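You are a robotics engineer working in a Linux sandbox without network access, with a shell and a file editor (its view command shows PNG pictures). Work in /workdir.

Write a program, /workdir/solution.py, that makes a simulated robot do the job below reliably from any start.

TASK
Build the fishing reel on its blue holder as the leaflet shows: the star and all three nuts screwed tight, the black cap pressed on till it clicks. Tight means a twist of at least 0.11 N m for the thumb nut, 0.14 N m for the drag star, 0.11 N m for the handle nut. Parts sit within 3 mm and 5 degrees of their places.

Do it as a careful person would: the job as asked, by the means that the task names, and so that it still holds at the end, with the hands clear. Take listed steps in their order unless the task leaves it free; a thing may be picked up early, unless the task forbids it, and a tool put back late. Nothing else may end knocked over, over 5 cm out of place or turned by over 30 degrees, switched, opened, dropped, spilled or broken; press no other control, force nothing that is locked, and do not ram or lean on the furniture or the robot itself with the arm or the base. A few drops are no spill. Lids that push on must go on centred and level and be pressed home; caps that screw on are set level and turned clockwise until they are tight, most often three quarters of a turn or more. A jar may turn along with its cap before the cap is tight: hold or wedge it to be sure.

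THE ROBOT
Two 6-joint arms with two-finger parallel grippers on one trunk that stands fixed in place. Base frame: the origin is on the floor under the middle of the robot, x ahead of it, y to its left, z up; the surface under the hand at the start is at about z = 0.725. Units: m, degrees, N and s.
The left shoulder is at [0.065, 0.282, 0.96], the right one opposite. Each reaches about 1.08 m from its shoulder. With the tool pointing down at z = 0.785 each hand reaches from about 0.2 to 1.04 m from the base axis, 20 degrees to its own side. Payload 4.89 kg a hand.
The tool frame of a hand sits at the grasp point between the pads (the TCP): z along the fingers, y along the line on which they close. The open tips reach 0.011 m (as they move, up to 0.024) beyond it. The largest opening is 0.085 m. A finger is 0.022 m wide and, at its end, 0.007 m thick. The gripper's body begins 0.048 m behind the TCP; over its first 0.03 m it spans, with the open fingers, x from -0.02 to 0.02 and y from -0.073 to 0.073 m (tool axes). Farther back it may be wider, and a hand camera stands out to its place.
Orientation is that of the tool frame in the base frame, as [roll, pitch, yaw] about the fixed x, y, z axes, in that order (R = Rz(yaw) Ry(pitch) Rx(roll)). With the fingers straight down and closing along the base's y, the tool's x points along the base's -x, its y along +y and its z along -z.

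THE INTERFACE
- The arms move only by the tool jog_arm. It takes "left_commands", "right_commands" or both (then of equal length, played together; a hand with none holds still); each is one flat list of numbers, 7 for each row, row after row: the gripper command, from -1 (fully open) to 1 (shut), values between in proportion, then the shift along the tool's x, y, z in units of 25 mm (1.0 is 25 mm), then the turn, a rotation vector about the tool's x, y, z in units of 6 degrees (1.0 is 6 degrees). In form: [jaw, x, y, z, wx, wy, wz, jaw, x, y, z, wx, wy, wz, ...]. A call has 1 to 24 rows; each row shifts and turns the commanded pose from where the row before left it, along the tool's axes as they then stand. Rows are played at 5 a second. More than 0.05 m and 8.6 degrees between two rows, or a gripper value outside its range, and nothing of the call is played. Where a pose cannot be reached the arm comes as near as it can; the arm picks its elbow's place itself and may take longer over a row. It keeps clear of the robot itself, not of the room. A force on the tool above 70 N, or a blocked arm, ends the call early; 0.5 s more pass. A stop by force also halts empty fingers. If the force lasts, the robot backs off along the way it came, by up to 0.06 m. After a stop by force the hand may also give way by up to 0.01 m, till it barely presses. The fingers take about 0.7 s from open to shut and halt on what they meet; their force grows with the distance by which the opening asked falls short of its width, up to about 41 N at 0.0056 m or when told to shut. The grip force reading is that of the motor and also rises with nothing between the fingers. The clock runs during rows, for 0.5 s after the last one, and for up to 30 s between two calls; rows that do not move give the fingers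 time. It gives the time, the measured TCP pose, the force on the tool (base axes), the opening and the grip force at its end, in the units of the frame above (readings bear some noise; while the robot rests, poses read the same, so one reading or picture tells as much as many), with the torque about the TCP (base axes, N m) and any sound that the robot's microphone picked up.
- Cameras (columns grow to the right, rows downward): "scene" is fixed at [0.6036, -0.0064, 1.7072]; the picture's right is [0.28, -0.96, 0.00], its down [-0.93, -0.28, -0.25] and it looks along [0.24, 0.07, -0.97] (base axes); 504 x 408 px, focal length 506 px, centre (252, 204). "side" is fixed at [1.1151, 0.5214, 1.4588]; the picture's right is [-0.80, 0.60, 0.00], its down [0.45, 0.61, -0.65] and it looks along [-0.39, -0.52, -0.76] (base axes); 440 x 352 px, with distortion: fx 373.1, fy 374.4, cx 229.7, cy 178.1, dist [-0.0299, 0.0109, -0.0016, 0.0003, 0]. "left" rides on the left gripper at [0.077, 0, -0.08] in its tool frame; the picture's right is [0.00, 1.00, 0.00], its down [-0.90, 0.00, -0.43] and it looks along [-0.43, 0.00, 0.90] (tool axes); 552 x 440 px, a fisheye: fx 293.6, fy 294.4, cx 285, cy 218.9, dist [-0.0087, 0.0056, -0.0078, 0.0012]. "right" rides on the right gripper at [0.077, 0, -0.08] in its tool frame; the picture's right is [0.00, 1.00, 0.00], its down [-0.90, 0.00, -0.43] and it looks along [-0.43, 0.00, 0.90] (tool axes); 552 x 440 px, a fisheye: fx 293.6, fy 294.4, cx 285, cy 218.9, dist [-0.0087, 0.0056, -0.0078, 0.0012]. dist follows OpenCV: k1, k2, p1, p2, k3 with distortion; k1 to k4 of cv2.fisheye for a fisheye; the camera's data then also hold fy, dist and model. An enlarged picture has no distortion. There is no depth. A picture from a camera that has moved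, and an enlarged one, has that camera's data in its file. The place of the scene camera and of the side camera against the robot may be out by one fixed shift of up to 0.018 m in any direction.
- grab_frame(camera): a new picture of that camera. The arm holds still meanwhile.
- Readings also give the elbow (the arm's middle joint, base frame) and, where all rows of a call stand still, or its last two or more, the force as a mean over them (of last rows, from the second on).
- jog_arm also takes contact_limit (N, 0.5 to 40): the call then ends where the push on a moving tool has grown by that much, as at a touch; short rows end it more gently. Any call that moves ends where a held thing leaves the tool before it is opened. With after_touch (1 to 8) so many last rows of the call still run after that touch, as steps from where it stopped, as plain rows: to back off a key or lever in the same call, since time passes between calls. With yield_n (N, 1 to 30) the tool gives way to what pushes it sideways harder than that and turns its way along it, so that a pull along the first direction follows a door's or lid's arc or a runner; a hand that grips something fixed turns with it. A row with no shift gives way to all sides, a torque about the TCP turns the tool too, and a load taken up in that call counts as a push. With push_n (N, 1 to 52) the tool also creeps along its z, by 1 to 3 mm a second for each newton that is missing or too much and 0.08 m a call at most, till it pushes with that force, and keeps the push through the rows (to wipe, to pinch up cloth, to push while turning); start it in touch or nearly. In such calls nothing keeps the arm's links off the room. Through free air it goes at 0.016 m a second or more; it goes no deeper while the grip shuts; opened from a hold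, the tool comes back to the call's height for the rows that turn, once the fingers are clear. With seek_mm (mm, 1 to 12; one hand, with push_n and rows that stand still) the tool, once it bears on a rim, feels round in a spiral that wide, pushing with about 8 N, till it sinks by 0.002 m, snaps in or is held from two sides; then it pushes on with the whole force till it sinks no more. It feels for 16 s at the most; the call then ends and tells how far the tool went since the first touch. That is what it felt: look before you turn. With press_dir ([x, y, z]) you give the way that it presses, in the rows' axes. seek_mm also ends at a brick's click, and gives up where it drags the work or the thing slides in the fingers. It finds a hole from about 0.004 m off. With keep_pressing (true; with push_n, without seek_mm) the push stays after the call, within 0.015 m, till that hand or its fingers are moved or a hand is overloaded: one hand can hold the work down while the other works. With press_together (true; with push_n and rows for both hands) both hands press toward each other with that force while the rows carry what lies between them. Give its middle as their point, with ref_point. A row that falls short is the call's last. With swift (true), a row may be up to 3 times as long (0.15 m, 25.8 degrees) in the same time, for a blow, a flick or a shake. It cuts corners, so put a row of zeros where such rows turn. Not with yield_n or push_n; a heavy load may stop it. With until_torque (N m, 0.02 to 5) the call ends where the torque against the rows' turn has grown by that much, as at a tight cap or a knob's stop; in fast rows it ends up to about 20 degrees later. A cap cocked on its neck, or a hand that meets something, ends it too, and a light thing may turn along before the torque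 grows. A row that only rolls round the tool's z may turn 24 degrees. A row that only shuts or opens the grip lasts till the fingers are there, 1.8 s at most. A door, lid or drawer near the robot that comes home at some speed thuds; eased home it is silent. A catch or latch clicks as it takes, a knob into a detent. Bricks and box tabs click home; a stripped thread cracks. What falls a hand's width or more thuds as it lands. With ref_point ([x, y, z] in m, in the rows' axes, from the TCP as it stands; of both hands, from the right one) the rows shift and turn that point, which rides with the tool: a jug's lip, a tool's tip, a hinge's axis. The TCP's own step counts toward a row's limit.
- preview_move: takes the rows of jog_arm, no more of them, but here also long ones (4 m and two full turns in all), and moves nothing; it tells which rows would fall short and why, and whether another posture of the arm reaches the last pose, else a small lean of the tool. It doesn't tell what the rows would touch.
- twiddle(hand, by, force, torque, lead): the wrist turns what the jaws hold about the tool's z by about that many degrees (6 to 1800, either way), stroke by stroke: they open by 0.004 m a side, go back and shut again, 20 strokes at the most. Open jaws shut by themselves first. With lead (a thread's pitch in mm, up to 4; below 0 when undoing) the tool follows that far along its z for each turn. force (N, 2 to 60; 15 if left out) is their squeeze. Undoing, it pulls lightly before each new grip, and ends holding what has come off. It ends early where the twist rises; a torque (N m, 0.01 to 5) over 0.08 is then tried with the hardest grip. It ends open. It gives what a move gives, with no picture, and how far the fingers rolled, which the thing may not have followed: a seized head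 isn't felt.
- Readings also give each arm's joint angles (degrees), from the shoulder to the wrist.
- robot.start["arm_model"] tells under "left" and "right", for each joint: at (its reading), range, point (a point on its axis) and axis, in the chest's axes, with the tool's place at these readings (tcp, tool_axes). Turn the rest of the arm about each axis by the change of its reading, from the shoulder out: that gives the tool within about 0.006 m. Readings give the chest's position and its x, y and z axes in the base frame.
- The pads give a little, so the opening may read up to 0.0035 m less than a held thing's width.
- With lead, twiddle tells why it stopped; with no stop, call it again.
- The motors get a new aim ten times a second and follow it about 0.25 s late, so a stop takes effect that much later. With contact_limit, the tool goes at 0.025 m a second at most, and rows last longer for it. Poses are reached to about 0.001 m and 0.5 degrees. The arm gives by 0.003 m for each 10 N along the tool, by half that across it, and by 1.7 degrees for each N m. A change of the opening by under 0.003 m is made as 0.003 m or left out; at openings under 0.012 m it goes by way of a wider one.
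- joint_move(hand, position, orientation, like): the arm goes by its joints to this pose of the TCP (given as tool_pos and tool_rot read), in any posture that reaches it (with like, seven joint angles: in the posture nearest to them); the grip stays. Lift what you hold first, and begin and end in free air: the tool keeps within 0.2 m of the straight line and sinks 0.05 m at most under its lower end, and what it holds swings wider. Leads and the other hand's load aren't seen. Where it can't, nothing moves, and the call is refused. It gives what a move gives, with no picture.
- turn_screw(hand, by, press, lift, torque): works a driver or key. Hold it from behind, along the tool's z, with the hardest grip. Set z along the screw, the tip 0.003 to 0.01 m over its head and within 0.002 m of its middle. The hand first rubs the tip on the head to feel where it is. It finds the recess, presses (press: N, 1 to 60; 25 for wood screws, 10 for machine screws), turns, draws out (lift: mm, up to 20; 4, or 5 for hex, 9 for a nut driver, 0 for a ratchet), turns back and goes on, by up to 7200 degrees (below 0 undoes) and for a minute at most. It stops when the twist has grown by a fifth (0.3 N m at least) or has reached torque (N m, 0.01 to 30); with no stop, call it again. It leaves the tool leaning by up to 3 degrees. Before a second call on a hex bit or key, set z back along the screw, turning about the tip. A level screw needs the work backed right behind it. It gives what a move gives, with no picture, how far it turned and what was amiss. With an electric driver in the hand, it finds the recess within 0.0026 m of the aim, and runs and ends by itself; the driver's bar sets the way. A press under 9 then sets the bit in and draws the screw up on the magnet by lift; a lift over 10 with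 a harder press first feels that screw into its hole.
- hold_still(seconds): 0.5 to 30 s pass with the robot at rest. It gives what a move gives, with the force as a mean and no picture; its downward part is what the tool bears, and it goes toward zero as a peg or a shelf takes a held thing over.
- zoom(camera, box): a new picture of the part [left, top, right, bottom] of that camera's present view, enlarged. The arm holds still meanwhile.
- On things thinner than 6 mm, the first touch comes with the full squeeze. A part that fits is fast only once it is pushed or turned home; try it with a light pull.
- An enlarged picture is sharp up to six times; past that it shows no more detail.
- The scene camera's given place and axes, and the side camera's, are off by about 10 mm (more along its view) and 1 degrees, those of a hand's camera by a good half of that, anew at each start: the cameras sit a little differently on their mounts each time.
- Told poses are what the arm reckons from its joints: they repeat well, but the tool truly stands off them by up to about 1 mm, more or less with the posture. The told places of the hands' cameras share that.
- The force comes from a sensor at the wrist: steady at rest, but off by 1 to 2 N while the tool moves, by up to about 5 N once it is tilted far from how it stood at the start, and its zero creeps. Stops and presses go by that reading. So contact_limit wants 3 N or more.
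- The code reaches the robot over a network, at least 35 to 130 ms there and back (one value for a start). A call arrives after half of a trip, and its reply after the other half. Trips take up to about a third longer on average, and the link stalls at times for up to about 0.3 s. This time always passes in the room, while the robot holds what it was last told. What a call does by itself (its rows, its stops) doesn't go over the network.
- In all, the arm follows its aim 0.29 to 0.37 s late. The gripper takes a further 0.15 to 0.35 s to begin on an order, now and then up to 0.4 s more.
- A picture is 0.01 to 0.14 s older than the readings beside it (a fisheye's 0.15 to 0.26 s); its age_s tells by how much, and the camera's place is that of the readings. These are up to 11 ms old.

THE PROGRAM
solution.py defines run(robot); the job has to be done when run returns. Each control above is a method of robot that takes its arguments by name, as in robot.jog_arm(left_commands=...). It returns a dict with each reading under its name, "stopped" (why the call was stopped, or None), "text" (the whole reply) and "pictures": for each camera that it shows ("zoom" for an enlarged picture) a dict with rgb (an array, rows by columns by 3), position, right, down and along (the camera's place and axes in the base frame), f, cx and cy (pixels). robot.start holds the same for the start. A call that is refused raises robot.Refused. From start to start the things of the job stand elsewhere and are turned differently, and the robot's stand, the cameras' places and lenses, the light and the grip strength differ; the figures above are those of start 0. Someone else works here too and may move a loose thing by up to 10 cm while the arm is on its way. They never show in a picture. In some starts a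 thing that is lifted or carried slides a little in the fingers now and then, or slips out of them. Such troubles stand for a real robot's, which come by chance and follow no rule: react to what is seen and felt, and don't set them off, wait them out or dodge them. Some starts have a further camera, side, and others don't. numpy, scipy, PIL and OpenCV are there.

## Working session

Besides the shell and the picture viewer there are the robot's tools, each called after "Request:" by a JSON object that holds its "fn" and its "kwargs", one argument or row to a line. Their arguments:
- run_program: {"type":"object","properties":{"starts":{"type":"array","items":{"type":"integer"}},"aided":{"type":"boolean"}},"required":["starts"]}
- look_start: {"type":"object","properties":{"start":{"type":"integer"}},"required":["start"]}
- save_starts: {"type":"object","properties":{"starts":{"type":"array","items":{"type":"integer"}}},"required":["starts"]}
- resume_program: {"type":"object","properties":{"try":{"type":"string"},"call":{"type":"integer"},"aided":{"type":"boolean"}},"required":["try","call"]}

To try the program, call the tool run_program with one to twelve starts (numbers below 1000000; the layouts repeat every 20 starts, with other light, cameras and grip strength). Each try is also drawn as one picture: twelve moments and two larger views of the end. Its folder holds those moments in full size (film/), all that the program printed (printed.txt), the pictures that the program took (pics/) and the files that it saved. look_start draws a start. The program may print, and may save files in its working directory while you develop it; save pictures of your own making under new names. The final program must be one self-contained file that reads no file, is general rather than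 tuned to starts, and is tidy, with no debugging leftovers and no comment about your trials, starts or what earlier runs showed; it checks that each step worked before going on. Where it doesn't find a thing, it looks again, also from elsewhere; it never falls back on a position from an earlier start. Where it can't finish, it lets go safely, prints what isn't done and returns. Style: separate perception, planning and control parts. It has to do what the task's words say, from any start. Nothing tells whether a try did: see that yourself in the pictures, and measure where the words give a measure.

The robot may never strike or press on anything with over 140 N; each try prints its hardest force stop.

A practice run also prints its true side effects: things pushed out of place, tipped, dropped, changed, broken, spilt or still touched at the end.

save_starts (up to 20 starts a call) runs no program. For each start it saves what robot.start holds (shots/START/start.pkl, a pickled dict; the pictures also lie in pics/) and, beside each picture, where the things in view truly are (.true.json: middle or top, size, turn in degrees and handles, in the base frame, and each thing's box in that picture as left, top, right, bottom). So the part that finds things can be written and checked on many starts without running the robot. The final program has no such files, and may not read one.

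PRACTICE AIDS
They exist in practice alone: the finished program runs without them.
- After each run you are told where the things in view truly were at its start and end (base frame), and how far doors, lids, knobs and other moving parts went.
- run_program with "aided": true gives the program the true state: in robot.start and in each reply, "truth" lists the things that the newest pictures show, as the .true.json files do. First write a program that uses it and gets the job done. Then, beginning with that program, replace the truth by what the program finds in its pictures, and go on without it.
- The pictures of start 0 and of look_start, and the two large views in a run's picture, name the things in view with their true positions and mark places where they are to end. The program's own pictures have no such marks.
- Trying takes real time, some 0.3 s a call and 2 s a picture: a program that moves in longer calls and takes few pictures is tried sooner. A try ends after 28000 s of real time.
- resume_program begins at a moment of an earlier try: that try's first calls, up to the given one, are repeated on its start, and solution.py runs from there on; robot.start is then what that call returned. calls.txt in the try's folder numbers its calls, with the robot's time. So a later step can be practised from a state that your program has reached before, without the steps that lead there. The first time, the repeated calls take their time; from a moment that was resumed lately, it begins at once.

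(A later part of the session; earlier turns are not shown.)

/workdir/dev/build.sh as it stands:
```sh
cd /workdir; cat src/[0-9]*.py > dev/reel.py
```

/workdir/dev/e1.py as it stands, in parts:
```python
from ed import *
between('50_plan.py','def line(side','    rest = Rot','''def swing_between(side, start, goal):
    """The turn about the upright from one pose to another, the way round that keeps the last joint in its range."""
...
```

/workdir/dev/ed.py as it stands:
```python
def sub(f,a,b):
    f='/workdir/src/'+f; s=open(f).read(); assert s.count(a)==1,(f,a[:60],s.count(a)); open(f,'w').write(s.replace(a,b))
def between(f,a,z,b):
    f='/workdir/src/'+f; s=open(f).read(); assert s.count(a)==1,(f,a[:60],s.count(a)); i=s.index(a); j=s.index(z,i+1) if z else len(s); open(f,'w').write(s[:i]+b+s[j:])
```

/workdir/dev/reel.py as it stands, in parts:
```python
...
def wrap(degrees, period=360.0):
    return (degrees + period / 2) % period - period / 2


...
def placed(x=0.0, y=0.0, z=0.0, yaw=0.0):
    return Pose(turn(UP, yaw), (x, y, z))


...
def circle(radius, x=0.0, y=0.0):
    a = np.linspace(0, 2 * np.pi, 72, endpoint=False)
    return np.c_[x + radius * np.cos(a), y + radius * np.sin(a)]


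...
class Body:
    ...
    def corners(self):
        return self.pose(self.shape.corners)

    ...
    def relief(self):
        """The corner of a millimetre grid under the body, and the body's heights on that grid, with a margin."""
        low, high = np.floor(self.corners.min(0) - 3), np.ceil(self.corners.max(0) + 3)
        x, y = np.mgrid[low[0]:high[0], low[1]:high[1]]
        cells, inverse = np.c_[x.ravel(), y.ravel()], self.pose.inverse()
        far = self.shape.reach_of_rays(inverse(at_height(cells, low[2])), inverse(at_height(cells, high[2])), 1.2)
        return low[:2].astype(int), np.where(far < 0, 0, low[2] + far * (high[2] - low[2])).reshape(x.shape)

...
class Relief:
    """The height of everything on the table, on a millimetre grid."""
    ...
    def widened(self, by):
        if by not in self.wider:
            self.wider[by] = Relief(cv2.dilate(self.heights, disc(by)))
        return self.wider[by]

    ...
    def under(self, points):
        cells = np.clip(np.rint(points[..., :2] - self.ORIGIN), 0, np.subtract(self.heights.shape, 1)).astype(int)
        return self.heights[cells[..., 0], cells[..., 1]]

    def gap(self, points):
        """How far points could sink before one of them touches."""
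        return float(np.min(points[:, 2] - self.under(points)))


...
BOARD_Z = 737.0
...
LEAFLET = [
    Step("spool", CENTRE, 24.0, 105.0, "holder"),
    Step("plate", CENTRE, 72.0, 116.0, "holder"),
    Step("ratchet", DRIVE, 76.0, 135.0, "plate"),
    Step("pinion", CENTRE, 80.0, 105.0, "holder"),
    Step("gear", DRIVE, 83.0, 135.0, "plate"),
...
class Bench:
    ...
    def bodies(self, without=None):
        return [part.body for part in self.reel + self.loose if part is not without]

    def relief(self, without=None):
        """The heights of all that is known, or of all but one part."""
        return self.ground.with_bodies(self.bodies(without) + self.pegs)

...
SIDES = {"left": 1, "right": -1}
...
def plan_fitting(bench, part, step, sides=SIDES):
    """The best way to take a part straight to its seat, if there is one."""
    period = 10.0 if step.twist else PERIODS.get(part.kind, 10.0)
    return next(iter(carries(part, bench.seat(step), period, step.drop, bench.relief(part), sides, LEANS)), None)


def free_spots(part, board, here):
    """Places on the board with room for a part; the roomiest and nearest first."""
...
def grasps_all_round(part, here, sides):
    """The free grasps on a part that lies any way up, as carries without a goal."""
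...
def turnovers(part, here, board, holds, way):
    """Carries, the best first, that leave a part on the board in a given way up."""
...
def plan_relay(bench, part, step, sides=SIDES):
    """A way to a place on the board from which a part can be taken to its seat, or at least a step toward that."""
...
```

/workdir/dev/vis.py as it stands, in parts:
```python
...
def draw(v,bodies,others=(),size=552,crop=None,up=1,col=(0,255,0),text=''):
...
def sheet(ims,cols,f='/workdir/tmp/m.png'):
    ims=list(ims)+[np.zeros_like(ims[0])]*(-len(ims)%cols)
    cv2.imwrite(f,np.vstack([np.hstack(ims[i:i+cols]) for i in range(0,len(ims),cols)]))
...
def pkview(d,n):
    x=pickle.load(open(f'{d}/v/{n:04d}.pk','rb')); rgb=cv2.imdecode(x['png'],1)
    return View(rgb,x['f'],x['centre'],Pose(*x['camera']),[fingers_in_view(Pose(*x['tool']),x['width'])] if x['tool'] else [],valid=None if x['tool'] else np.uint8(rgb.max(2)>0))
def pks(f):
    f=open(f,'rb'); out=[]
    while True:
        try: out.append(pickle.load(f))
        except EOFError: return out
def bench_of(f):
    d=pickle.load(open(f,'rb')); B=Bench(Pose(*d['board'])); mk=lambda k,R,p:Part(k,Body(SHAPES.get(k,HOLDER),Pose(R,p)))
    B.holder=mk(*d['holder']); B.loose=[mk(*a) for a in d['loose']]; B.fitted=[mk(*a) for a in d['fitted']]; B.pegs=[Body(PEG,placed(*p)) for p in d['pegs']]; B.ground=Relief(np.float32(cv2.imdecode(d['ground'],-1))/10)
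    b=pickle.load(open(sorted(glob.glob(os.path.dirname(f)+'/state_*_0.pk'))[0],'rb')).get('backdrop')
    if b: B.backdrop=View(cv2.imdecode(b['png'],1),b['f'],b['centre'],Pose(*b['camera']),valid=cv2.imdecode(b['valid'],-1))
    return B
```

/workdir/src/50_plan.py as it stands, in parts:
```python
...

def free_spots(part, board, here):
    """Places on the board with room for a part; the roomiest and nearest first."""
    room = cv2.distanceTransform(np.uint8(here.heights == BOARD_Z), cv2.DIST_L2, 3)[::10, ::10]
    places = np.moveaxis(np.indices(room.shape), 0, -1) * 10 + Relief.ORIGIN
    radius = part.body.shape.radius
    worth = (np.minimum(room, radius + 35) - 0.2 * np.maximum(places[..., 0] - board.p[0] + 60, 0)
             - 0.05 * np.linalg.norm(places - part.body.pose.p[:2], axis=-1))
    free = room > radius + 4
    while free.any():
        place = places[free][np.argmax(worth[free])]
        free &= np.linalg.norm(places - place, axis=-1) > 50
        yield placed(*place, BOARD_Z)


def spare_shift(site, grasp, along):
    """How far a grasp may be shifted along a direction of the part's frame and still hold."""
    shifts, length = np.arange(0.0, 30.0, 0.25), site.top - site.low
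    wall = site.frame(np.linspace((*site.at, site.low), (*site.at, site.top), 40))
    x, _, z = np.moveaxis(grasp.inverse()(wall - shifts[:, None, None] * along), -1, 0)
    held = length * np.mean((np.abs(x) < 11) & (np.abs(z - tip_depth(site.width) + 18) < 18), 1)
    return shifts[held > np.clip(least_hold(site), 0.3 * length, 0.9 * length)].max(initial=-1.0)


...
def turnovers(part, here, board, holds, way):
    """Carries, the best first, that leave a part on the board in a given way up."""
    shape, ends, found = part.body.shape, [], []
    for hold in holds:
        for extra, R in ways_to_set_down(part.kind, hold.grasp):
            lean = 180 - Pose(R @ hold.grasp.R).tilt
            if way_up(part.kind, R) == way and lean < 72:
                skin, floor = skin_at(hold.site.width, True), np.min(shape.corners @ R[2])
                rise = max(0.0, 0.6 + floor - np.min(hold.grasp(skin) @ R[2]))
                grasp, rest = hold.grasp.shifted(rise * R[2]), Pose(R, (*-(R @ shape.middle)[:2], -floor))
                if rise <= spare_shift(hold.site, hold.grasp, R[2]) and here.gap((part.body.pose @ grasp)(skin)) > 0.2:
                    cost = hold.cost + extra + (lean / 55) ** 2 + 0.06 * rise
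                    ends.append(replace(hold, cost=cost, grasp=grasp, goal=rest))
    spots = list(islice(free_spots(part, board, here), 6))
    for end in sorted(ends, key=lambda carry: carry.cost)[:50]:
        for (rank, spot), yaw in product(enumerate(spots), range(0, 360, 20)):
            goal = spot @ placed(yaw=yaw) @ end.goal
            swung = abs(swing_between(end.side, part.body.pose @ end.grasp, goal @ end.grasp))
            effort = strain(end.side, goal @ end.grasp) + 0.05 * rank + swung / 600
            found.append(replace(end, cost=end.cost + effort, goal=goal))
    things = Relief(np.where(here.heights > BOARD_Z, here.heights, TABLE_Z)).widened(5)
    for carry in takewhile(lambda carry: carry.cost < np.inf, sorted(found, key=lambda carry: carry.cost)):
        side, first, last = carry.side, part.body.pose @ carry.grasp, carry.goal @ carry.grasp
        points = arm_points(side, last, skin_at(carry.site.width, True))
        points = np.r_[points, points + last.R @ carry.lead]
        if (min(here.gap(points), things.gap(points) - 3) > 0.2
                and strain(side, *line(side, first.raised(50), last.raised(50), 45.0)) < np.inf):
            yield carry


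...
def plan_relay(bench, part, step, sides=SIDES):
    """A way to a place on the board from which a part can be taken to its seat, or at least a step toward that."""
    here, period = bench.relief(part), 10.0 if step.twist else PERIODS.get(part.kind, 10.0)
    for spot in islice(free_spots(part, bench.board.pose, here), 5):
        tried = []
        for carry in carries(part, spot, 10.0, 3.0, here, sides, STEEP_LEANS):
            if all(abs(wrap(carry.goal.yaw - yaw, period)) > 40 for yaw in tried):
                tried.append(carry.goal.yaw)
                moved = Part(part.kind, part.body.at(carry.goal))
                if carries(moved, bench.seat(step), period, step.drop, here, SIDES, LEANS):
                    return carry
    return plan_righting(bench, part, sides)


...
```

```bash
cd /workdir/runs; for s in 205 212 218; do echo "== $s"; awk '/DROP plate/{f=1} f' 028_start$s/printed.txt | grep -v "searched\|forget" | head -16 | cut -c1-150; done; for s in 207 216; do echo "== $s"; awk '/DROP plate/{f=1} f' 028_start$s/printed.txt | grep -v "searched\|forget" | head -22 | cut -c1-150; done
```

```text
== 205
[226 t338 492s] DROP plate [ 21.  57. 206.]
[228 t342 494s] Step 1, plate: nothing is between the fingers
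[247 t350 513s] TRUE plate [([754.0, 55.0, 767.0], 103)]
[254 t362 604s] anyhow plate views[251, 254] s=0.53 foot [901. 166. 737.] at [917. 128. 717.] tilt 106 cpu 24
[260 t395 687s] anyhow plate views[257, 260] s=0.45 foot [775.  89. 737.] at [751.  58. 764.] tilt 104 cpu 24
[267 t428 732s] anyhow sleeve views[264, 267] s=0.80 foot [921. 168. 725.] at [919. 169. 735.] tilt 1 cpu 7
[267 t428 754s] Step 1, plate: the plate cannot be taken as it lies
[285 t447 775s] TRUE plate [([754.0, 55.0, 767.0], 103)]
[292 t458 874s] anyhow plate views[289, 292] s=0.44 foot [775.  89. 737.] at [751.  58. 764.] tilt 104 cpu 26
[292 t458 883s] Step 1, plate: the plate cannot be taken as it lies
[310 t494 915s] TRUE plate [([754.0, 55.0, 767.0], 103)]
[317 t505 1036s] anyhow plate views[314, 317] s=0.45 foot [775.  89. 737.] at [751.  58. 764.] tilt 104 cpu 27
[317 t505 1059s] Step 1, plate: the plate cannot be taken as it lies
[335 t542 1091s] TRUE plate [([754.0, 55.0, 767.0], 103)]
[342 t553 1185s] anyhow plate views[339, 342] s=0.42 foot [775.  89. 737.] at [751.  58. 763.] tilt 104 cpu 25
[347 t585 1307s] anyhow plate views[345, 347] s=0.36 foot [772.  54. 746.] at [756.  52. 774.] tilt 103 cpu 25
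== 212
[344 t552 899s] DROP plate [ 24.  78. 153.]
[346 t556 907s] Step 1, plate: nothing is between the fingers
[366 t565 926s] TRUE plate [([741.0, 186.0, 748.0], 129)]
[372 t578 1042s] anyhow plate views[370, 372] s=0.74 foot [751. 193. 737.] at [742. 185. 749.] tilt 130 cpu 26
[379 t613 1084s] anyhow ratchet views[376, 379] s=0.44 foot [747. 174. 793.] at [734. 180. 803.] tilt 90 cpu 6
[386 t628 1113s] anyhow ratchet views[383, 386] s=0.44 foot [842. 327. 725.] at [857. 331. 750.] tilt 67 cpu 5
[391 t640 1144s] anyhow ratchet views[389, 391] s=0.40 foot [895. 329. 725.] at [896. 328. 731.] tilt 88 cpu 5
[398 t661 1187s] anyhow ratchet views[396, 398] s=0.00 foot [864.  -1. 737.] at [839.  23. 730.] tilt 70 cpu 7
[398 t661 1203s] Step 1, plate: the plate cannot be taken as it lies
[417 t681 1230s] TRUE plate [([741.0, 186.0, 748.0], 129)]
[424 t694 1328s] anyhow plate views[421, 424] s=0.72 foot [758. 193. 737.] at [742. 185. 749.] tilt 129 cpu 24
[430 t726 1374s] anyhow ratchet views[428, 430] s=0.44 foot [748. 174. 794.] at [734. 179. 804.] tilt 90 cpu 6
[437 t745 1398s] anyhow ratchet views[435, 437] s=0.24 foot [789. -66. 737.] at [799. -61. 758.] tilt 69 cpu 5
[445 t764 1435s] anyhow ratchet views[442, 445] s=0.36 foot [893. 329. 725.] at [886. 328. 747.] tilt 83 cpu 5
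[452 t784 1495s] anyhow ratchet views[450, 452] s=0.25 foot [864.  -1. 737.] at [871. -14. 764.] tilt 74 cpu 9
[452 t784 1521s] Step 1, plate: the plate cannot be taken as it lies
== 218
[88 t126 167s] DROP plate [ 15.  38. 207.]
[90 t129 170s] Step 1, plate: nothing is between the fingers
[117 t138 194s] TRUE plate [([792.0, 16.0, 781.0], 92)]
[123 t152 291s] anyhow plate views[121, 123] s=0.41 foot [827.  58. 737.] at [867.  60. 777.] tilt 123 cpu 26
[123 t152 295s] Step 1, plate: the plate cannot be taken as it lies
[149 t188 331s] TRUE plate [([792.0, 16.0, 781.0], 92)]
[156 t202 408s] anyhow plate views[153, 156] s=0.40 foot [827.  58. 737.] at [868.  60. 776.] tilt 123 cpu 26
[161 t234 537s] anyhow plate views[159, 161] s=0.40 foot [817.  56. 746.] at [784.  14. 782.] tilt 101 cpu 26
[161 t234 548s] Step 1, plate: the plate cannot be taken as it lies
[187 t271 582s] TRUE plate [([792.0, 16.0, 781.0], 92)]
[194 t284 650s] anyhow plate views[191, 194] s=0.39 foot [827.  58. 737.] at [861.  53. 770.] tilt 108 cpu 23
[199 t315 760s] anyhow plate views[197, 199] s=0.40 foot [817.  56. 746.] at [784.  14. 782.] tilt 102 cpu 26
[205 t348 850s] anyhow plate views[203, 205] s=0.42 foot [923. 109. 725.] at [936. 109. 766.] tilt 72 cpu 24
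[211 t381 980s] anyhow plate views[208, 211] s=0.46 foot [791.  40. 760.] at [790.  17. 786.] tilt 92 cpu 27
[211 t381 994s] Step 1, plate: the plate cannot be taken as it lies
[234 t415 1031s] TRUE plate [([792.0, 16.0, 781.0], 92)]
== 207
[338 t491 851s] DROP plate [  4.  20. 209.]
[340 t494 854s] Step 1, plate: nothing is between the fingers
[361 t504 871s] TRUE plate [([807.0, -4.0, 785.0], 14)]
[374 t523 987s] anyhow plate views[371, 374] s=0.79 foot [794. -11. 737.] at [808.  -4. 784.] tilt 14 cpu 27
[381 t564 1041s] anyhow steel washer views[379, 381] s=0.36 foot [992. 229. 725.] at [978. 225. 740.] tilt 91 cpu 6
[387 t578 1067s] anyhow steel washer views[385, 387] s=0.32 foot [945. 274. 725.] at [959. 272. 741.] tilt 91 cpu 7
[396 t605 1118s] anyhow steel washer views[392, 396] s=0.61 foot [965. -99. 736.] at [942. -90. 752.] tilt 87 cpu 9
[401 t621 1163s] anyhow steel washer views[399, 401] s=0.28 foot [ 939. -198.  779.] at [ 944. -192.  782.] tilt 33 cpu 8
[401 t621 1202s] Step 1, plate: the plate cannot be taken as it lies
[421 t646 1231s] TRUE plate [([807.0, -4.0, 785.0], 14)]
[427 t658 1323s] anyhow plate views[425, 427] s=0.76 foot [794. -11. 737.] at [808.  -4. 785.] tilt 14 cpu 24
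[435 t696 1365s] anyhow steel washer views[432, 435] s=0.32 foot [992. 229. 725.] at [989. 225. 740.] tilt 89 cpu 5
[444 t720 1412s] anyhow steel washer views[440, 444] s=0.62 foot [965. -99. 736.] at [942. -92. 752.] tilt 94 cpu 7
[450 t735 1470s] anyhow steel washer views[447, 450] s=0.28 foot [ 939. -198.  779.] at [ 944. -191.  783.] tilt 34 cpu 10
[456 t752 1523s] anyhow steel washer views[453, 456] s=0.48 foot [ 927. -146.  747.] at [ 911. -151.  751.] tilt 80 cpu 9
[456 t752 1570s] Step 1, plate: the plate cannot be taken as it lies
[476 t779 1608s] TRUE plate [([807.0, -4.0, 785.0], 14)]
[482 t790 1722s] anyhow plate views[480, 482] s=0.76 foot [794. -11. 737.] at [807.  -4. 785.] tilt 14 cpu 29
[490 t834 1798s] anyhow steel washer views[487, 490] s=0.49 foot [992. 229. 725.] at [995. 226. 722.] tilt 89 cpu 9
[499 t863 1842s] anyhow steel washer views[495, 499] s=0.58 foot [965. -99. 736.] at [941. -90. 749.] tilt 93 cpu 7
[504 t876 1864s] anyhow steel washer views[502, 504] s=0.28 foot [ 939. -198.  779.] at [ 944. -191.  782.] tilt 33 cpu 6
[510 t888 1903s] anyhow steel washer views[507, 510] s=0.46 foot [ 927. -146.  747.] at [ 911. -151.  752.] tilt 100 cpu 6
== 216
[74 t116 135s] DROP plate [ 14.  59. 209.]
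[76 t119 138s] Step 1, plate: nothing is between the fingers
[91 t128 150s] TRUE plate [([793.0, 5.0, 754.0], 120)]
[97 t138 189s] anyhow plate views[95, 97] s=0.80 foot [767.  28. 737.] at [793.   6. 753.] tilt 120 cpu 24
[104 t176 250s] anyhow steel washer views[102, 104] s=0.21 foot [849.  93. 737.] at [857.  85. 753.] tilt 90 cpu 8
[110 t192 287s] anyhow steel washer views[108, 110] s=0.33 foot [992. 279. 725.] at [1013.  256.  729.] tilt 59 cpu 6
[117 t212 337s] anyhow steel washer views[115, 117] s=0.49 foot [964. -50. 736.] at [943. -42. 756.] tilt 75 cpu 10
[123 t231 358s] anyhow steel washer views[121, 123] s=0.22 foot [ 968. -183.  779.] at [ 970. -176.  793.] tilt 90 cpu 7
[131 t252 392s] anyhow thumb nut views[128, 131] s=0.77 foot [849.  92. 737.] at [848.  92. 743.] tilt 0 cpu 6
[131 t252 399s] Step 1, plate: the plate cannot be taken as it lies
[145 t269 418s] TRUE plate [([793.0, 5.0, 754.0], 120)]
[151 t280 460s] anyhow spool views[149, 151] s=0.73 foot [963. 126. 737.] at [962. 125. 764.] tilt 0 cpu 11
[159 t305 580s] anyhow plate views[156, 159] s=0.72 foot [767.  28. 737.] at [792.   5. 754.] tilt 120 cpu 25
[167 t344 619s] anyhow steel washer views[164, 167] s=0.59 foot [989. 279. 725.] at [1002.  261.  721.] tilt 13 cpu 5
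[174 t363 653s] anyhow steel washer views[172, 174] s=0.49 foot [964. -50. 736.] at [944. -44. 756.] tilt 77 cpu 9
[180 t382 693s] anyhow steel washer views[178, 180] s=0.23 foot [ 968. -183.  779.] at [ 962. -179.  797.] tilt 90 cpu 8
[187 t398 727s] anyhow steel washer views[184, 187] s=0.33 foot [925.  -1. 747.] at [933.  -9. 756.] tilt 62 cpu 8
[187 t398 741s] Step 1, plate: the plate cannot be taken as it lies
[201 t416 760s] TRUE plate [([793.0, 5.0, 754.0], 120)]
[208 t428 855s] anyhow plate views[205, 208] s=0.78 foot [767.  28. 737.] at [792.   5. 754.] tilt 120 cpu 25
[215 t466 897s] anyhow steel washer views[213, 215] s=0.42 foot [992. 279. 725.] at [1016.  255.  725.] tilt 59 cpu 6
[222 t486 938s] anyhow steel washer views[220, 222] s=0.53 foot [964. -50. 736.] at [943. -45. 757.] tilt 76 cpu 10
```

```bash
cd /workdir/runs; for s in 200 201 214; do echo "== $s"; awk '/DROP crank/{f=1} f' 028_start$s/printed.txt | grep -v "searched\|forget" | head -20 | cut -c1-150; done
```

```text
== 200
[75 t119 147s] DROP crank [  24. -169.   88.]
[77 t123 150s] Step 1, crank: nothing is between the fingers
[92 t131 165s] TRUE crank [([881.0, -186.0, 746.0], 90)]
[98 t143 287s] anyhow crank views[96, 98] s=0.48 foot [ 899. -174.  737.] at [ 882. -187.  745.] tilt 90 cpu 31
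[98 t143 290s] Step 1, crank: the crank cannot be taken as it lies
[112 t180 319s] TRUE crank [([881.0, -186.0, 746.0], 90)]
[118 t191 401s] anyhow crank views[116, 118] s=0.48 foot [ 899. -174.  737.] at [ 881. -187.  745.] tilt 90 cpu 31
[118 t191 407s] Step 1, crank: the crank cannot be taken as it lies
[132 t228 439s] TRUE crank [([881.0, -186.0, 746.0], 90)]
[138 t239 557s] anyhow crank views[136, 138] s=0.47 foot [ 899. -174.  737.] at [ 881. -187.  745.] tilt 90 cpu 30
[138 t239 562s] Step 1, crank: the crank cannot be taken as it lies
[152 t276 591s] TRUE crank [([881.0, -186.0, 746.0], 90)]
[159 t288 690s] anyhow crank views[156, 159] s=0.47 foot [ 899. -174.  737.] at [ 881. -187.  745.] tilt 90 cpu 30
[164 t325 820s] anyhow crank views[162, 164] s=0.48 foot [ 850. -182.  737.] at [ 881. -187.  745.] tilt 90 cpu 30
[172 t368 916s] anyhow crank views[169, 172] s=0.21 foot [895. 414. 725.] at [910. 458. 732.] tilt 90 cpu 30
[183 t415 1049s] anyhow crank views[181, 183] s=0.49 foot [ 840. -196.  737.] at [ 882. -187.  745.] tilt 90 cpu 29
[183 t415 1056s] Step 1, crank: the crank cannot be taken as it lies
[197 t452 1089s] TRUE crank [([881.0, -186.0, 746.0], 90)]
[204 t464 1203s] anyhow crank views[201, 204] s=0.47 foot [ 899. -174.  737.] at [ 881. -187.  745.] tilt 90 cpu 30
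[209 t500 1315s] anyhow crank views[207, 209] s=0.47 foot [ 850. -182.  737.] at [ 881. -187.  746.] tilt 90 cpu 28
== 201
[205 t346 602s] DROP crank [  26. -107.  129.]
[207 t350 605s] Step 1, crank: nothing is between the fingers
[225 t358 621s] TRUE crank [([795.0, -143.0, 746.0], 90)]
[232 t370 729s] anyhow crank views[229, 232] s=0.46 foot [ 791. -175.  737.] at [ 795. -143.  746.] tilt 90 cpu 30
[232 t370 732s] Step 1, crank: the crank cannot be taken as it lies
[249 t407 763s] TRUE crank [([795.0, -143.0, 746.0], 90)]
[255 t417 869s] anyhow crank views[253, 255] s=0.44 foot [ 791. -175.  737.] at [ 795. -143.  746.] tilt 90 cpu 30
[255 t417 872s] Step 1, crank: the crank cannot be taken as it lies
[272 t453 903s] TRUE crank [([795.0, -143.0, 746.0], 90)]
[279 t465 1047s] anyhow crank views[276, 279] s=0.45 foot [ 791. -175.  737.] at [ 795. -143.  746.] tilt 90 cpu 32
[286 t503 1170s] anyhow crank views[283, 286] s=0.40 foot [ 800. -109.  737.] at [ 795. -143.  747.] tilt 90 cpu 30
[291 t539 1303s] anyhow crank views[289, 291] s=0.43 foot [ 808. -118.  768.] at [ 796. -143.  746.] tilt 96 cpu 30
[300 t579 1380s] anyhow crank views[298, 300] s=0.39 foot [794. -97. 737.] at [ 794. -143.  746.] tilt 90 cpu 25
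[312 t622 1537s] anyhow crank views[309, 312] s=0.36 foot [562.  -7. 725.] at [557. -41. 721.] tilt 108 cpu 33
[327 t673 1688s] anyhow crank views[324, 327] s=0.37 foot [ 797. -187.  737.] at [ 794. -150.  753.] tilt 110 cpu 32
[343 t730 1845s] anyhow crank views[341, 343] s=0.50 foot [563.   8. 725.] at [556.  24. 725.] tilt 108 cpu 31
[354 t776 1937s] anyhow crank views[352, 354] s=0.42 foot [926. 230. 725.] at [948. 196. 729.] tilt 69 cpu 21
[363 t809 2016s] anyhow crank views[361, 363] s=0.33 foot [538. 224. 725.] at [566. 187. 760.] tilt 73 cpu 21
[363 t809 2016s] Step 1, crank: no crank is in sight
[380 t835 2044s] TRUE crank [([795.0, -143.0, 746.0], 90)]
== 214
[247 t346 499s] DROP crank [  40. -125.  101.]
[249 t349 502s] Step 1, crank: nothing is between the fingers
[269 t357 519s] TRUE crank [([930.0, -88.0, 767.0], 151)]
[275 t369 612s] anyhow crank views[273, 275] s=0.71 foot [ 890. -107.  737.] at [929. -87. 767.] tilt 152 cpu 29
[275 t369 621s] Step 1, crank: the crank cannot be taken as it lies
[294 t405 655s] TRUE crank [([930.0, -88.0, 767.0], 151)]
[301 t416 759s] anyhow crank views[298, 301] s=0.73 foot [ 890. -107.  737.] at [930. -88. 766.] tilt 152 cpu 30
[301 t416 772s] Step 1, crank: the crank cannot be taken as it lies
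[320 t453 804s] TRUE crank [([930.0, -88.0, 767.0], 151)]
[327 t464 885s] anyhow crank views[324, 327] s=0.71 foot [ 890. -107.  737.] at [930. -88. 766.] tilt 151 cpu 30
[327 t464 888s] Step 1, crank: the crank cannot be taken as it lies
[346 t501 921s] TRUE crank [([930.0, -88.0, 767.0], 151)]
[352 t511 1050s] anyhow crank views[350, 352] s=0.71 foot [ 890. -107.  737.] at [930. -88. 765.] tilt 152 cpu 31
[352 t511 1058s] Step 1, crank: the crank cannot be taken as it lies
[371 t548 1091s] TRUE crank [([930.0, -88.0, 767.0], 151)]
[377 t558 1200s] anyhow crank views[375, 377] s=0.73 foot [ 898. -107.  737.] at [930. -88. 766.] tilt 151 cpu 29
[377 t558 1216s] Step 1, crank: the crank cannot be taken as it lies
[396 t595 1252s] TRUE crank [([930.0, -88.0, 767.0], 151)]
[403 t606 1351s] anyhow crank views[400, 403] s=0.73 foot [ 890. -107.  737.] at [930. -88. 767.] tilt 152 cpu 27
[403 t606 1358s] Step 1, crank: the crank cannot be taken as it lies
```

```bash
cd /workdir/dev; cat > t_f28.py <<'E'
from vis import *
import re
CASES=[(205,'plate',267),(212,'plate',398),(218,'plate',211),(207,'plate',401),(216,'plate',187),(200,'crank',98),(201,'crank',232),(214,'crank',275)]
def case(s,kind,n):
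    d=f'/workdir/runs/028_start{s}'; f=[f for f in sorted(glob.glob(d+'/state_*_0.pk')) if int(f.split('state_')[1][:4])<=n][-1]
    B=bench_of(f); return d,B,[p for p in B.loose if p.kind==kind][0]
if __name__=='__main__':
    ims=[]
    for s,kind,n in CASES:
        d,B,p=case(s,kind,n); A=[a for a in pks(d+'/anyhow.pk') if a[0]==kind and a[1][-1]<=n][-1]
        v=pkview(d,A[1][-1]); ims.append(draw(v,[p.body],B.bodies(p),size=400,text=f'{s} {kind}'))
    sheet(ims,4)
E
python3 t_f28.py
```

```text
(no output)
```

View /workdir/tmp/m.png

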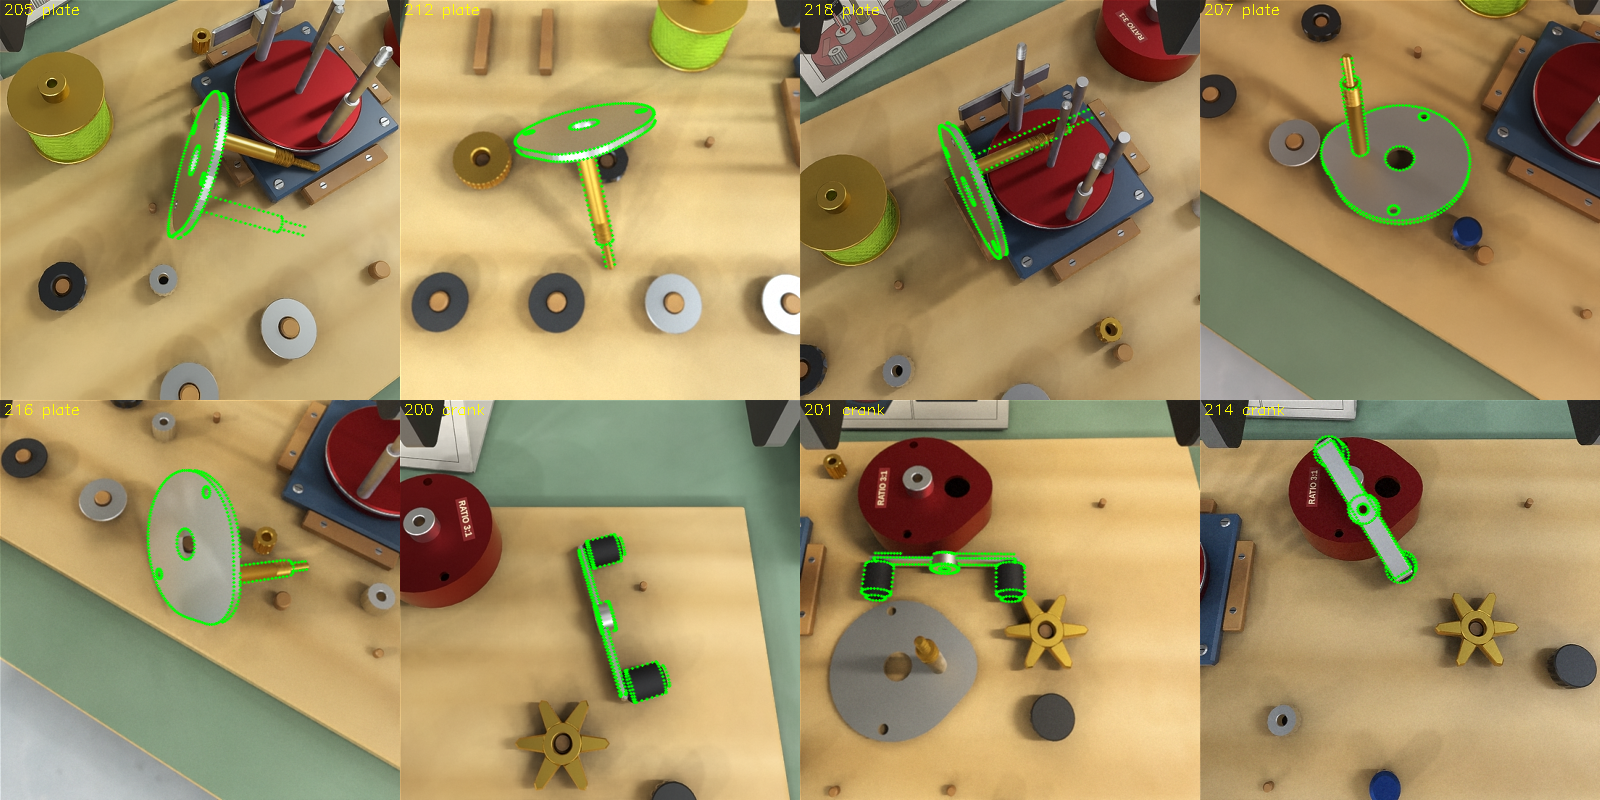

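```bash
cd /workdir/dev; cat > t_f28b.py <<'E'
from t_f28 import *
import collections, multiprocessing as mp
cv2.setNumThreads(1)
def one(c):
    s,kind,n=c; d,B,p=case(*c); st=[x for x in LEAFLET if x.kind==kind][0]; here=B.relief(p); out=[f'{s} {kind} t{p.body.pose.tilt:.0f} R2 {p.body.pose.R[2]} low {p.body.corners[:,2].min():.1f} sunk {here.gap(p.body.pose(p.body.shape.skin)):.1f} fitting {bool(plan_fitting(B,p,st))} relay {bool(plan_relay(B,p,st))}']
    holds=list(grasps_all_round(p,here,SIDES)); out.append(str(collections.Counter((h.side,h.site.width,h.site.at,round(np.linalg.norm(h.lead))) for h in holds)))
    out.append('spots '+str([np.round(q.p[:2]-B.board.pose.p[:2]).tolist() for q in islice(free_spots(p,B.board.pose,here),6)]))
    out.append(str([len(list(islice(turnovers(p,here,B.board.pose,holds,w),50))) for w in range(3)]))
    return '\n   '.join(out)
if __name__=='__main__':
    with mp.Pool(2) as P: print(*P.map(one,CASES,1),sep='\n')
E
time python3 t_f28b.py
```

```text
205 plate t104 R2 [-0.7   0.68 -0.24] low 735.3 sunk -1.6 fitting False relay False
   Counter({('right', 4.0, (0.0, 0.0), 30): 107, ('left', 4.0, (0.0, 0.0), 30): 92, ('left', 9.5, (0.0, -24.0), 0): 30, ('left', 9.5, (0.0, -24.0), 30): 28, ('right', 9.5, (0.0, -24.0), 30): 24, ('right', 9.5, (0.0, -24.0), 0): 21})
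   spots []
   [0, 0, 0]
212 plate t130 R2 [-0.18 -0.75 -0.64] low 737.4 sunk 0.4 fitting False relay False
   Counter({('left', 9.5, (0.0, -24.0), 30): 152, ('right', 9.5, (0.0, -24.0), 30): 112, ('left', 9.5, (0.0, -24.0), 0): 30, ('left', 4.0, (0.0, 0.0), 30): 29, ('right', 4.0, (0.0, 0.0), 30): 23, ('right', 9.5, (0.0, -24.0), 0): 19})
   spots []
   [0, 0, 0]
218 plate t92 R2 [ 0.17 -0.98 -0.03] low 743.4 sunk -40.4 fitting False relay False
   Counter({('right', 4.0, (0.0, 0.0), 0): 77, ('left', 4.0, (0.0, 0.0), 0): 41, ('left', 9.5, (0.0, -24.0), 0): 10, ('right', 4.0, (0.0, 0.0), 30): 5, ('right', 9.5, (0.0, -24.0), 0): 4, ('left', 9.5, (0.0, -24.0), 30): 4, ('right', 9.5, (0.0, -24.0), 30): 4, ('left', 4.0, (0.0, 0.0), 30): 3})
   spots []
   [0, 0, 0]
207 plate t14 R2 [0.21 0.11 0.97] low 736.8 sunk -0.2 fitting False relay False
   Counter({('left', 9.5, (0.0, -24.0), 30): 391, ('right', 9.5, (0.0, -24.0), 30): 281, ('left', 9.5, (0.0, -24.0), 0): 246, ('right', 9.5, (0.0, -24.0), 0): 141})
   spots []
   [0, 0, 0]
216 plate t120 R2 [-0.84 -0.2  -0.5 ] low 736.3 sunk -0.7 fitting False relay False
   Counter({('right', 9.5, (0.0, -24.0), 30): 44, ('right', 4.0, (0.0, 0.0), 30): 27, ('left', 9.5, (0.0, -24.0), 30): 21, ('left', 4.0, (0.0, 0.0), 30): 14, ('left', 9.5, (0.0, -24.0), 0): 2, ('right', 9.5, (0.0, -24.0), 0): 2})
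   spots []
   [0, 0, 0]
200 crank t90 R2 [ 1. -0.  0.] low 735.7 sunk -1.2 fitting False relay False
   Counter({('right', 18.0, (0.0, 42.0), 0): 22, ('right', 18.0, (0.0, 42.0), 30): 14, ('right', 18.0, (0.0, -42.0), 0): 10, ('left', 18.0, (0.0, 42.0), 30): 6, ('left', 18.0, (0.0, 42.0), 0): 4})
   spots []
   [0, 0, 0]
201 crank t90 R2 [ 1. -0. -0.] low 737.1 sunk -31.0 fitting False relay False
   Counter({('left', 18.0, (0.0, -42.0), 30): 6, ('right', 18.0, (0.0, -42.0), 30): 4, ('right', 18.0, (0.0, -42.0), 0): 3, ('right', 18.0, (0.0, 42.0), 0): 3, ('left', 18.0, (0.0, 42.0), 0): 2})
   spots []
   [0, 0, 0]
214 crank t152 R2 [-0.31  0.35 -0.88] low 737.5 sunk -0.9 fitting False relay False
   Counter({('left', 18.0, (0.0, -42.0), 30): 54, ('right', 18.0, (0.0, -42.0), 30): 41, ('left', 18.0, (0.0, 42.0), 30): 21, ('right', 18.0, (0.0, 42.0), 30): 19, ('left', 18.0, (0.0, 42.0), 0): 10, ('right', 18.0, (0.0, 42.0), 0): 8, ('right', 18.0, (0.0, 0.0), 30): 1})
   spots []
   [0, 0, 0]
real	0m40.171s
user	1m13.596s
sys	0m0.305s
```

```bash
cd /workdir/dev; python3 - <<'E'
from ed import *
between('50_plan.py','def free_spots(','def spare_shift(','''def free_spots(part, board, here):
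    """Places on the board that may have room for a part; the roomiest and nearest first."""
    room = cv2.distanceTransform(np.uint8(here.heights == BOARD_Z), cv2.DIST_L2, 3)[::5, ::5]
    places = np.moveaxis(np.indices(room.shape), 0, -1) * 5 + Relief.ORIGIN
    radius = part.body.shape.radius
    worth = (np.minimum(room, radius + 35) - 0.2 * np.maximum(places[..., 0] - board.p[0] + 60, 0)
             - 0.05 * np.linalg.norm(places - part.body.pose.p[:2], axis=-1) - np.maximum(radius + 4 - room, 0))
    free = room > radius / 2 + 4
    while free.any():
        place = places[free][np.argmax(worth[free])]
        free &= np.linalg.norm(places - place, axis=-1) > 50
        yield placed(*place, BOARD_Z)


def has_room(part, goal, here):
    """Whether nothing stands where a part is to be put."""
    return here.widened(3).under(goal(part.body.shape.skin)).max() <= BOARD_Z


''')
sub('50_plan.py','''        if (min(here.gap(points), things.gap(points) - 3) > 0.2
''','''        if (min(here.gap(points), things.gap(points) - 3) > 0.2 and has_room(part, carry.goal, here)
''')
sub('50_plan.py','''            if all(abs(wrap(carry.goal.yaw - yaw, period)) > 40 for yaw in tried):
''','''            if all(abs(wrap(carry.goal.yaw - yaw, period)) > 40 for yaw in tried) and has_room(part, carry.goal, here):
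''')
E
sh build.sh; cat >> t_f28b.py <<'E'
    ims=[]
    for c in CASES:
        d,B,p=case(*c); h=B.relief(p).heights; i,j=np.int32(B.board.pose.p[:2]-Relief.ORIGIN); im=np.uint8(np.clip((h[i-180:i+140,j-345:j+345]-715)*6,0,255)); im=cv2.cvtColor(im,cv2.COLOR_GRAY2BGR)
        for q in islice(free_spots(p,B.board.pose,B.relief(p)),6): cv2.circle(im,(int(q.p[1]-B.board.pose.p[1]+345),int(q.p[0]-B.board.pose.p[0]+180)),42,(0,0,255),1)
        ims.append(np.ascontiguousarray(im[::-1,::-1]))
    sheet(ims,2)
E
time python3 t_f28b.py | grep -v Counter
```

```text
205 plate t104 R2 [-0.7   0.68 -0.24] low 735.3 sunk -1.6 fitting False relay True
   spots [[-99.0, -254.0], [-104.0, -204.0], [26.0, 206.0], [66.0, -189.0], [-74.0, -79.0], [26.0, 281.0]]
   [50, 50, 0]
212 plate t130 R2 [-0.18 -0.75 -0.64] low 737.4 sunk 0.4 fitting False relay True
   spots [[-40.0, 175.0], [10.0, 190.0], [-90.0, -265.0], [-105.0, -215.0], [-60.0, 125.0], [5.0, -270.0]]
   [50, 50, 0]
218 plate t92 R2 [ 0.17 -0.98 -0.03] low 743.4 sunk -40.4 fitting False relay True
   spots [[-95.0, -260.0], [-105.0, -210.0], [25.0, 205.0], [-25.0, -105.0], [-55.0, 90.0], [25.0, 280.0]]
   [0, 50, 0]
207 plate t14 R2 [0.21 0.11 0.97] low 736.8 sunk -0.2 fitting False relay True
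   spots [[-95.0, -261.0], [-70.0, 94.0], [-105.0, -206.0], [45.0, 184.0], [-120.0, 84.0], [-45.0, -276.0]]
   [50, 50, 0]
216 plate t120 R2 [-0.84 -0.2  -0.5 ] low 736.3 sunk -0.7 fitting False relay True
   spots [[-95.0, -260.0], [-105.0, -210.0], [-70.0, 95.0], [-60.0, -140.0], [-120.0, 80.0], [-10.0, -135.0]]
   [50, 50, 0]
200 crank t90 R2 [ 1. -0.  0.] low 735.7 sunk -1.2 fitting False relay True
   spots [[-55.0, -135.0], [-105.0, -215.0], [5.0, -270.0], [-5.0, -130.0], [-115.0, -275.0], [45.0, -200.0]]
   [50, 50, 50]
201 crank t90 R2 [ 1. -0. -0.] low 737.1 sunk -31.0 fitting False relay True
   spots [[-100.0, -265.0], [-50.0, -275.0], [5.0, -270.0], [-50.0, 125.0], [30.0, 200.0], [-125.0, -220.0]]
   [50, 50, 0]
214 crank t152 R2 [-0.31  0.35 -0.88] low 737.5 sunk -0.9 fitting False relay True
   spots [[-105.0, -225.0], [-35.0, -130.0], [-110.0, -275.0], [10.0, -270.0], [-55.0, 135.0], [-75.0, -165.0]]
   [0, 0, 50]
real	1m56.979s
user	2m42.773s
sys	0m0.547s
```

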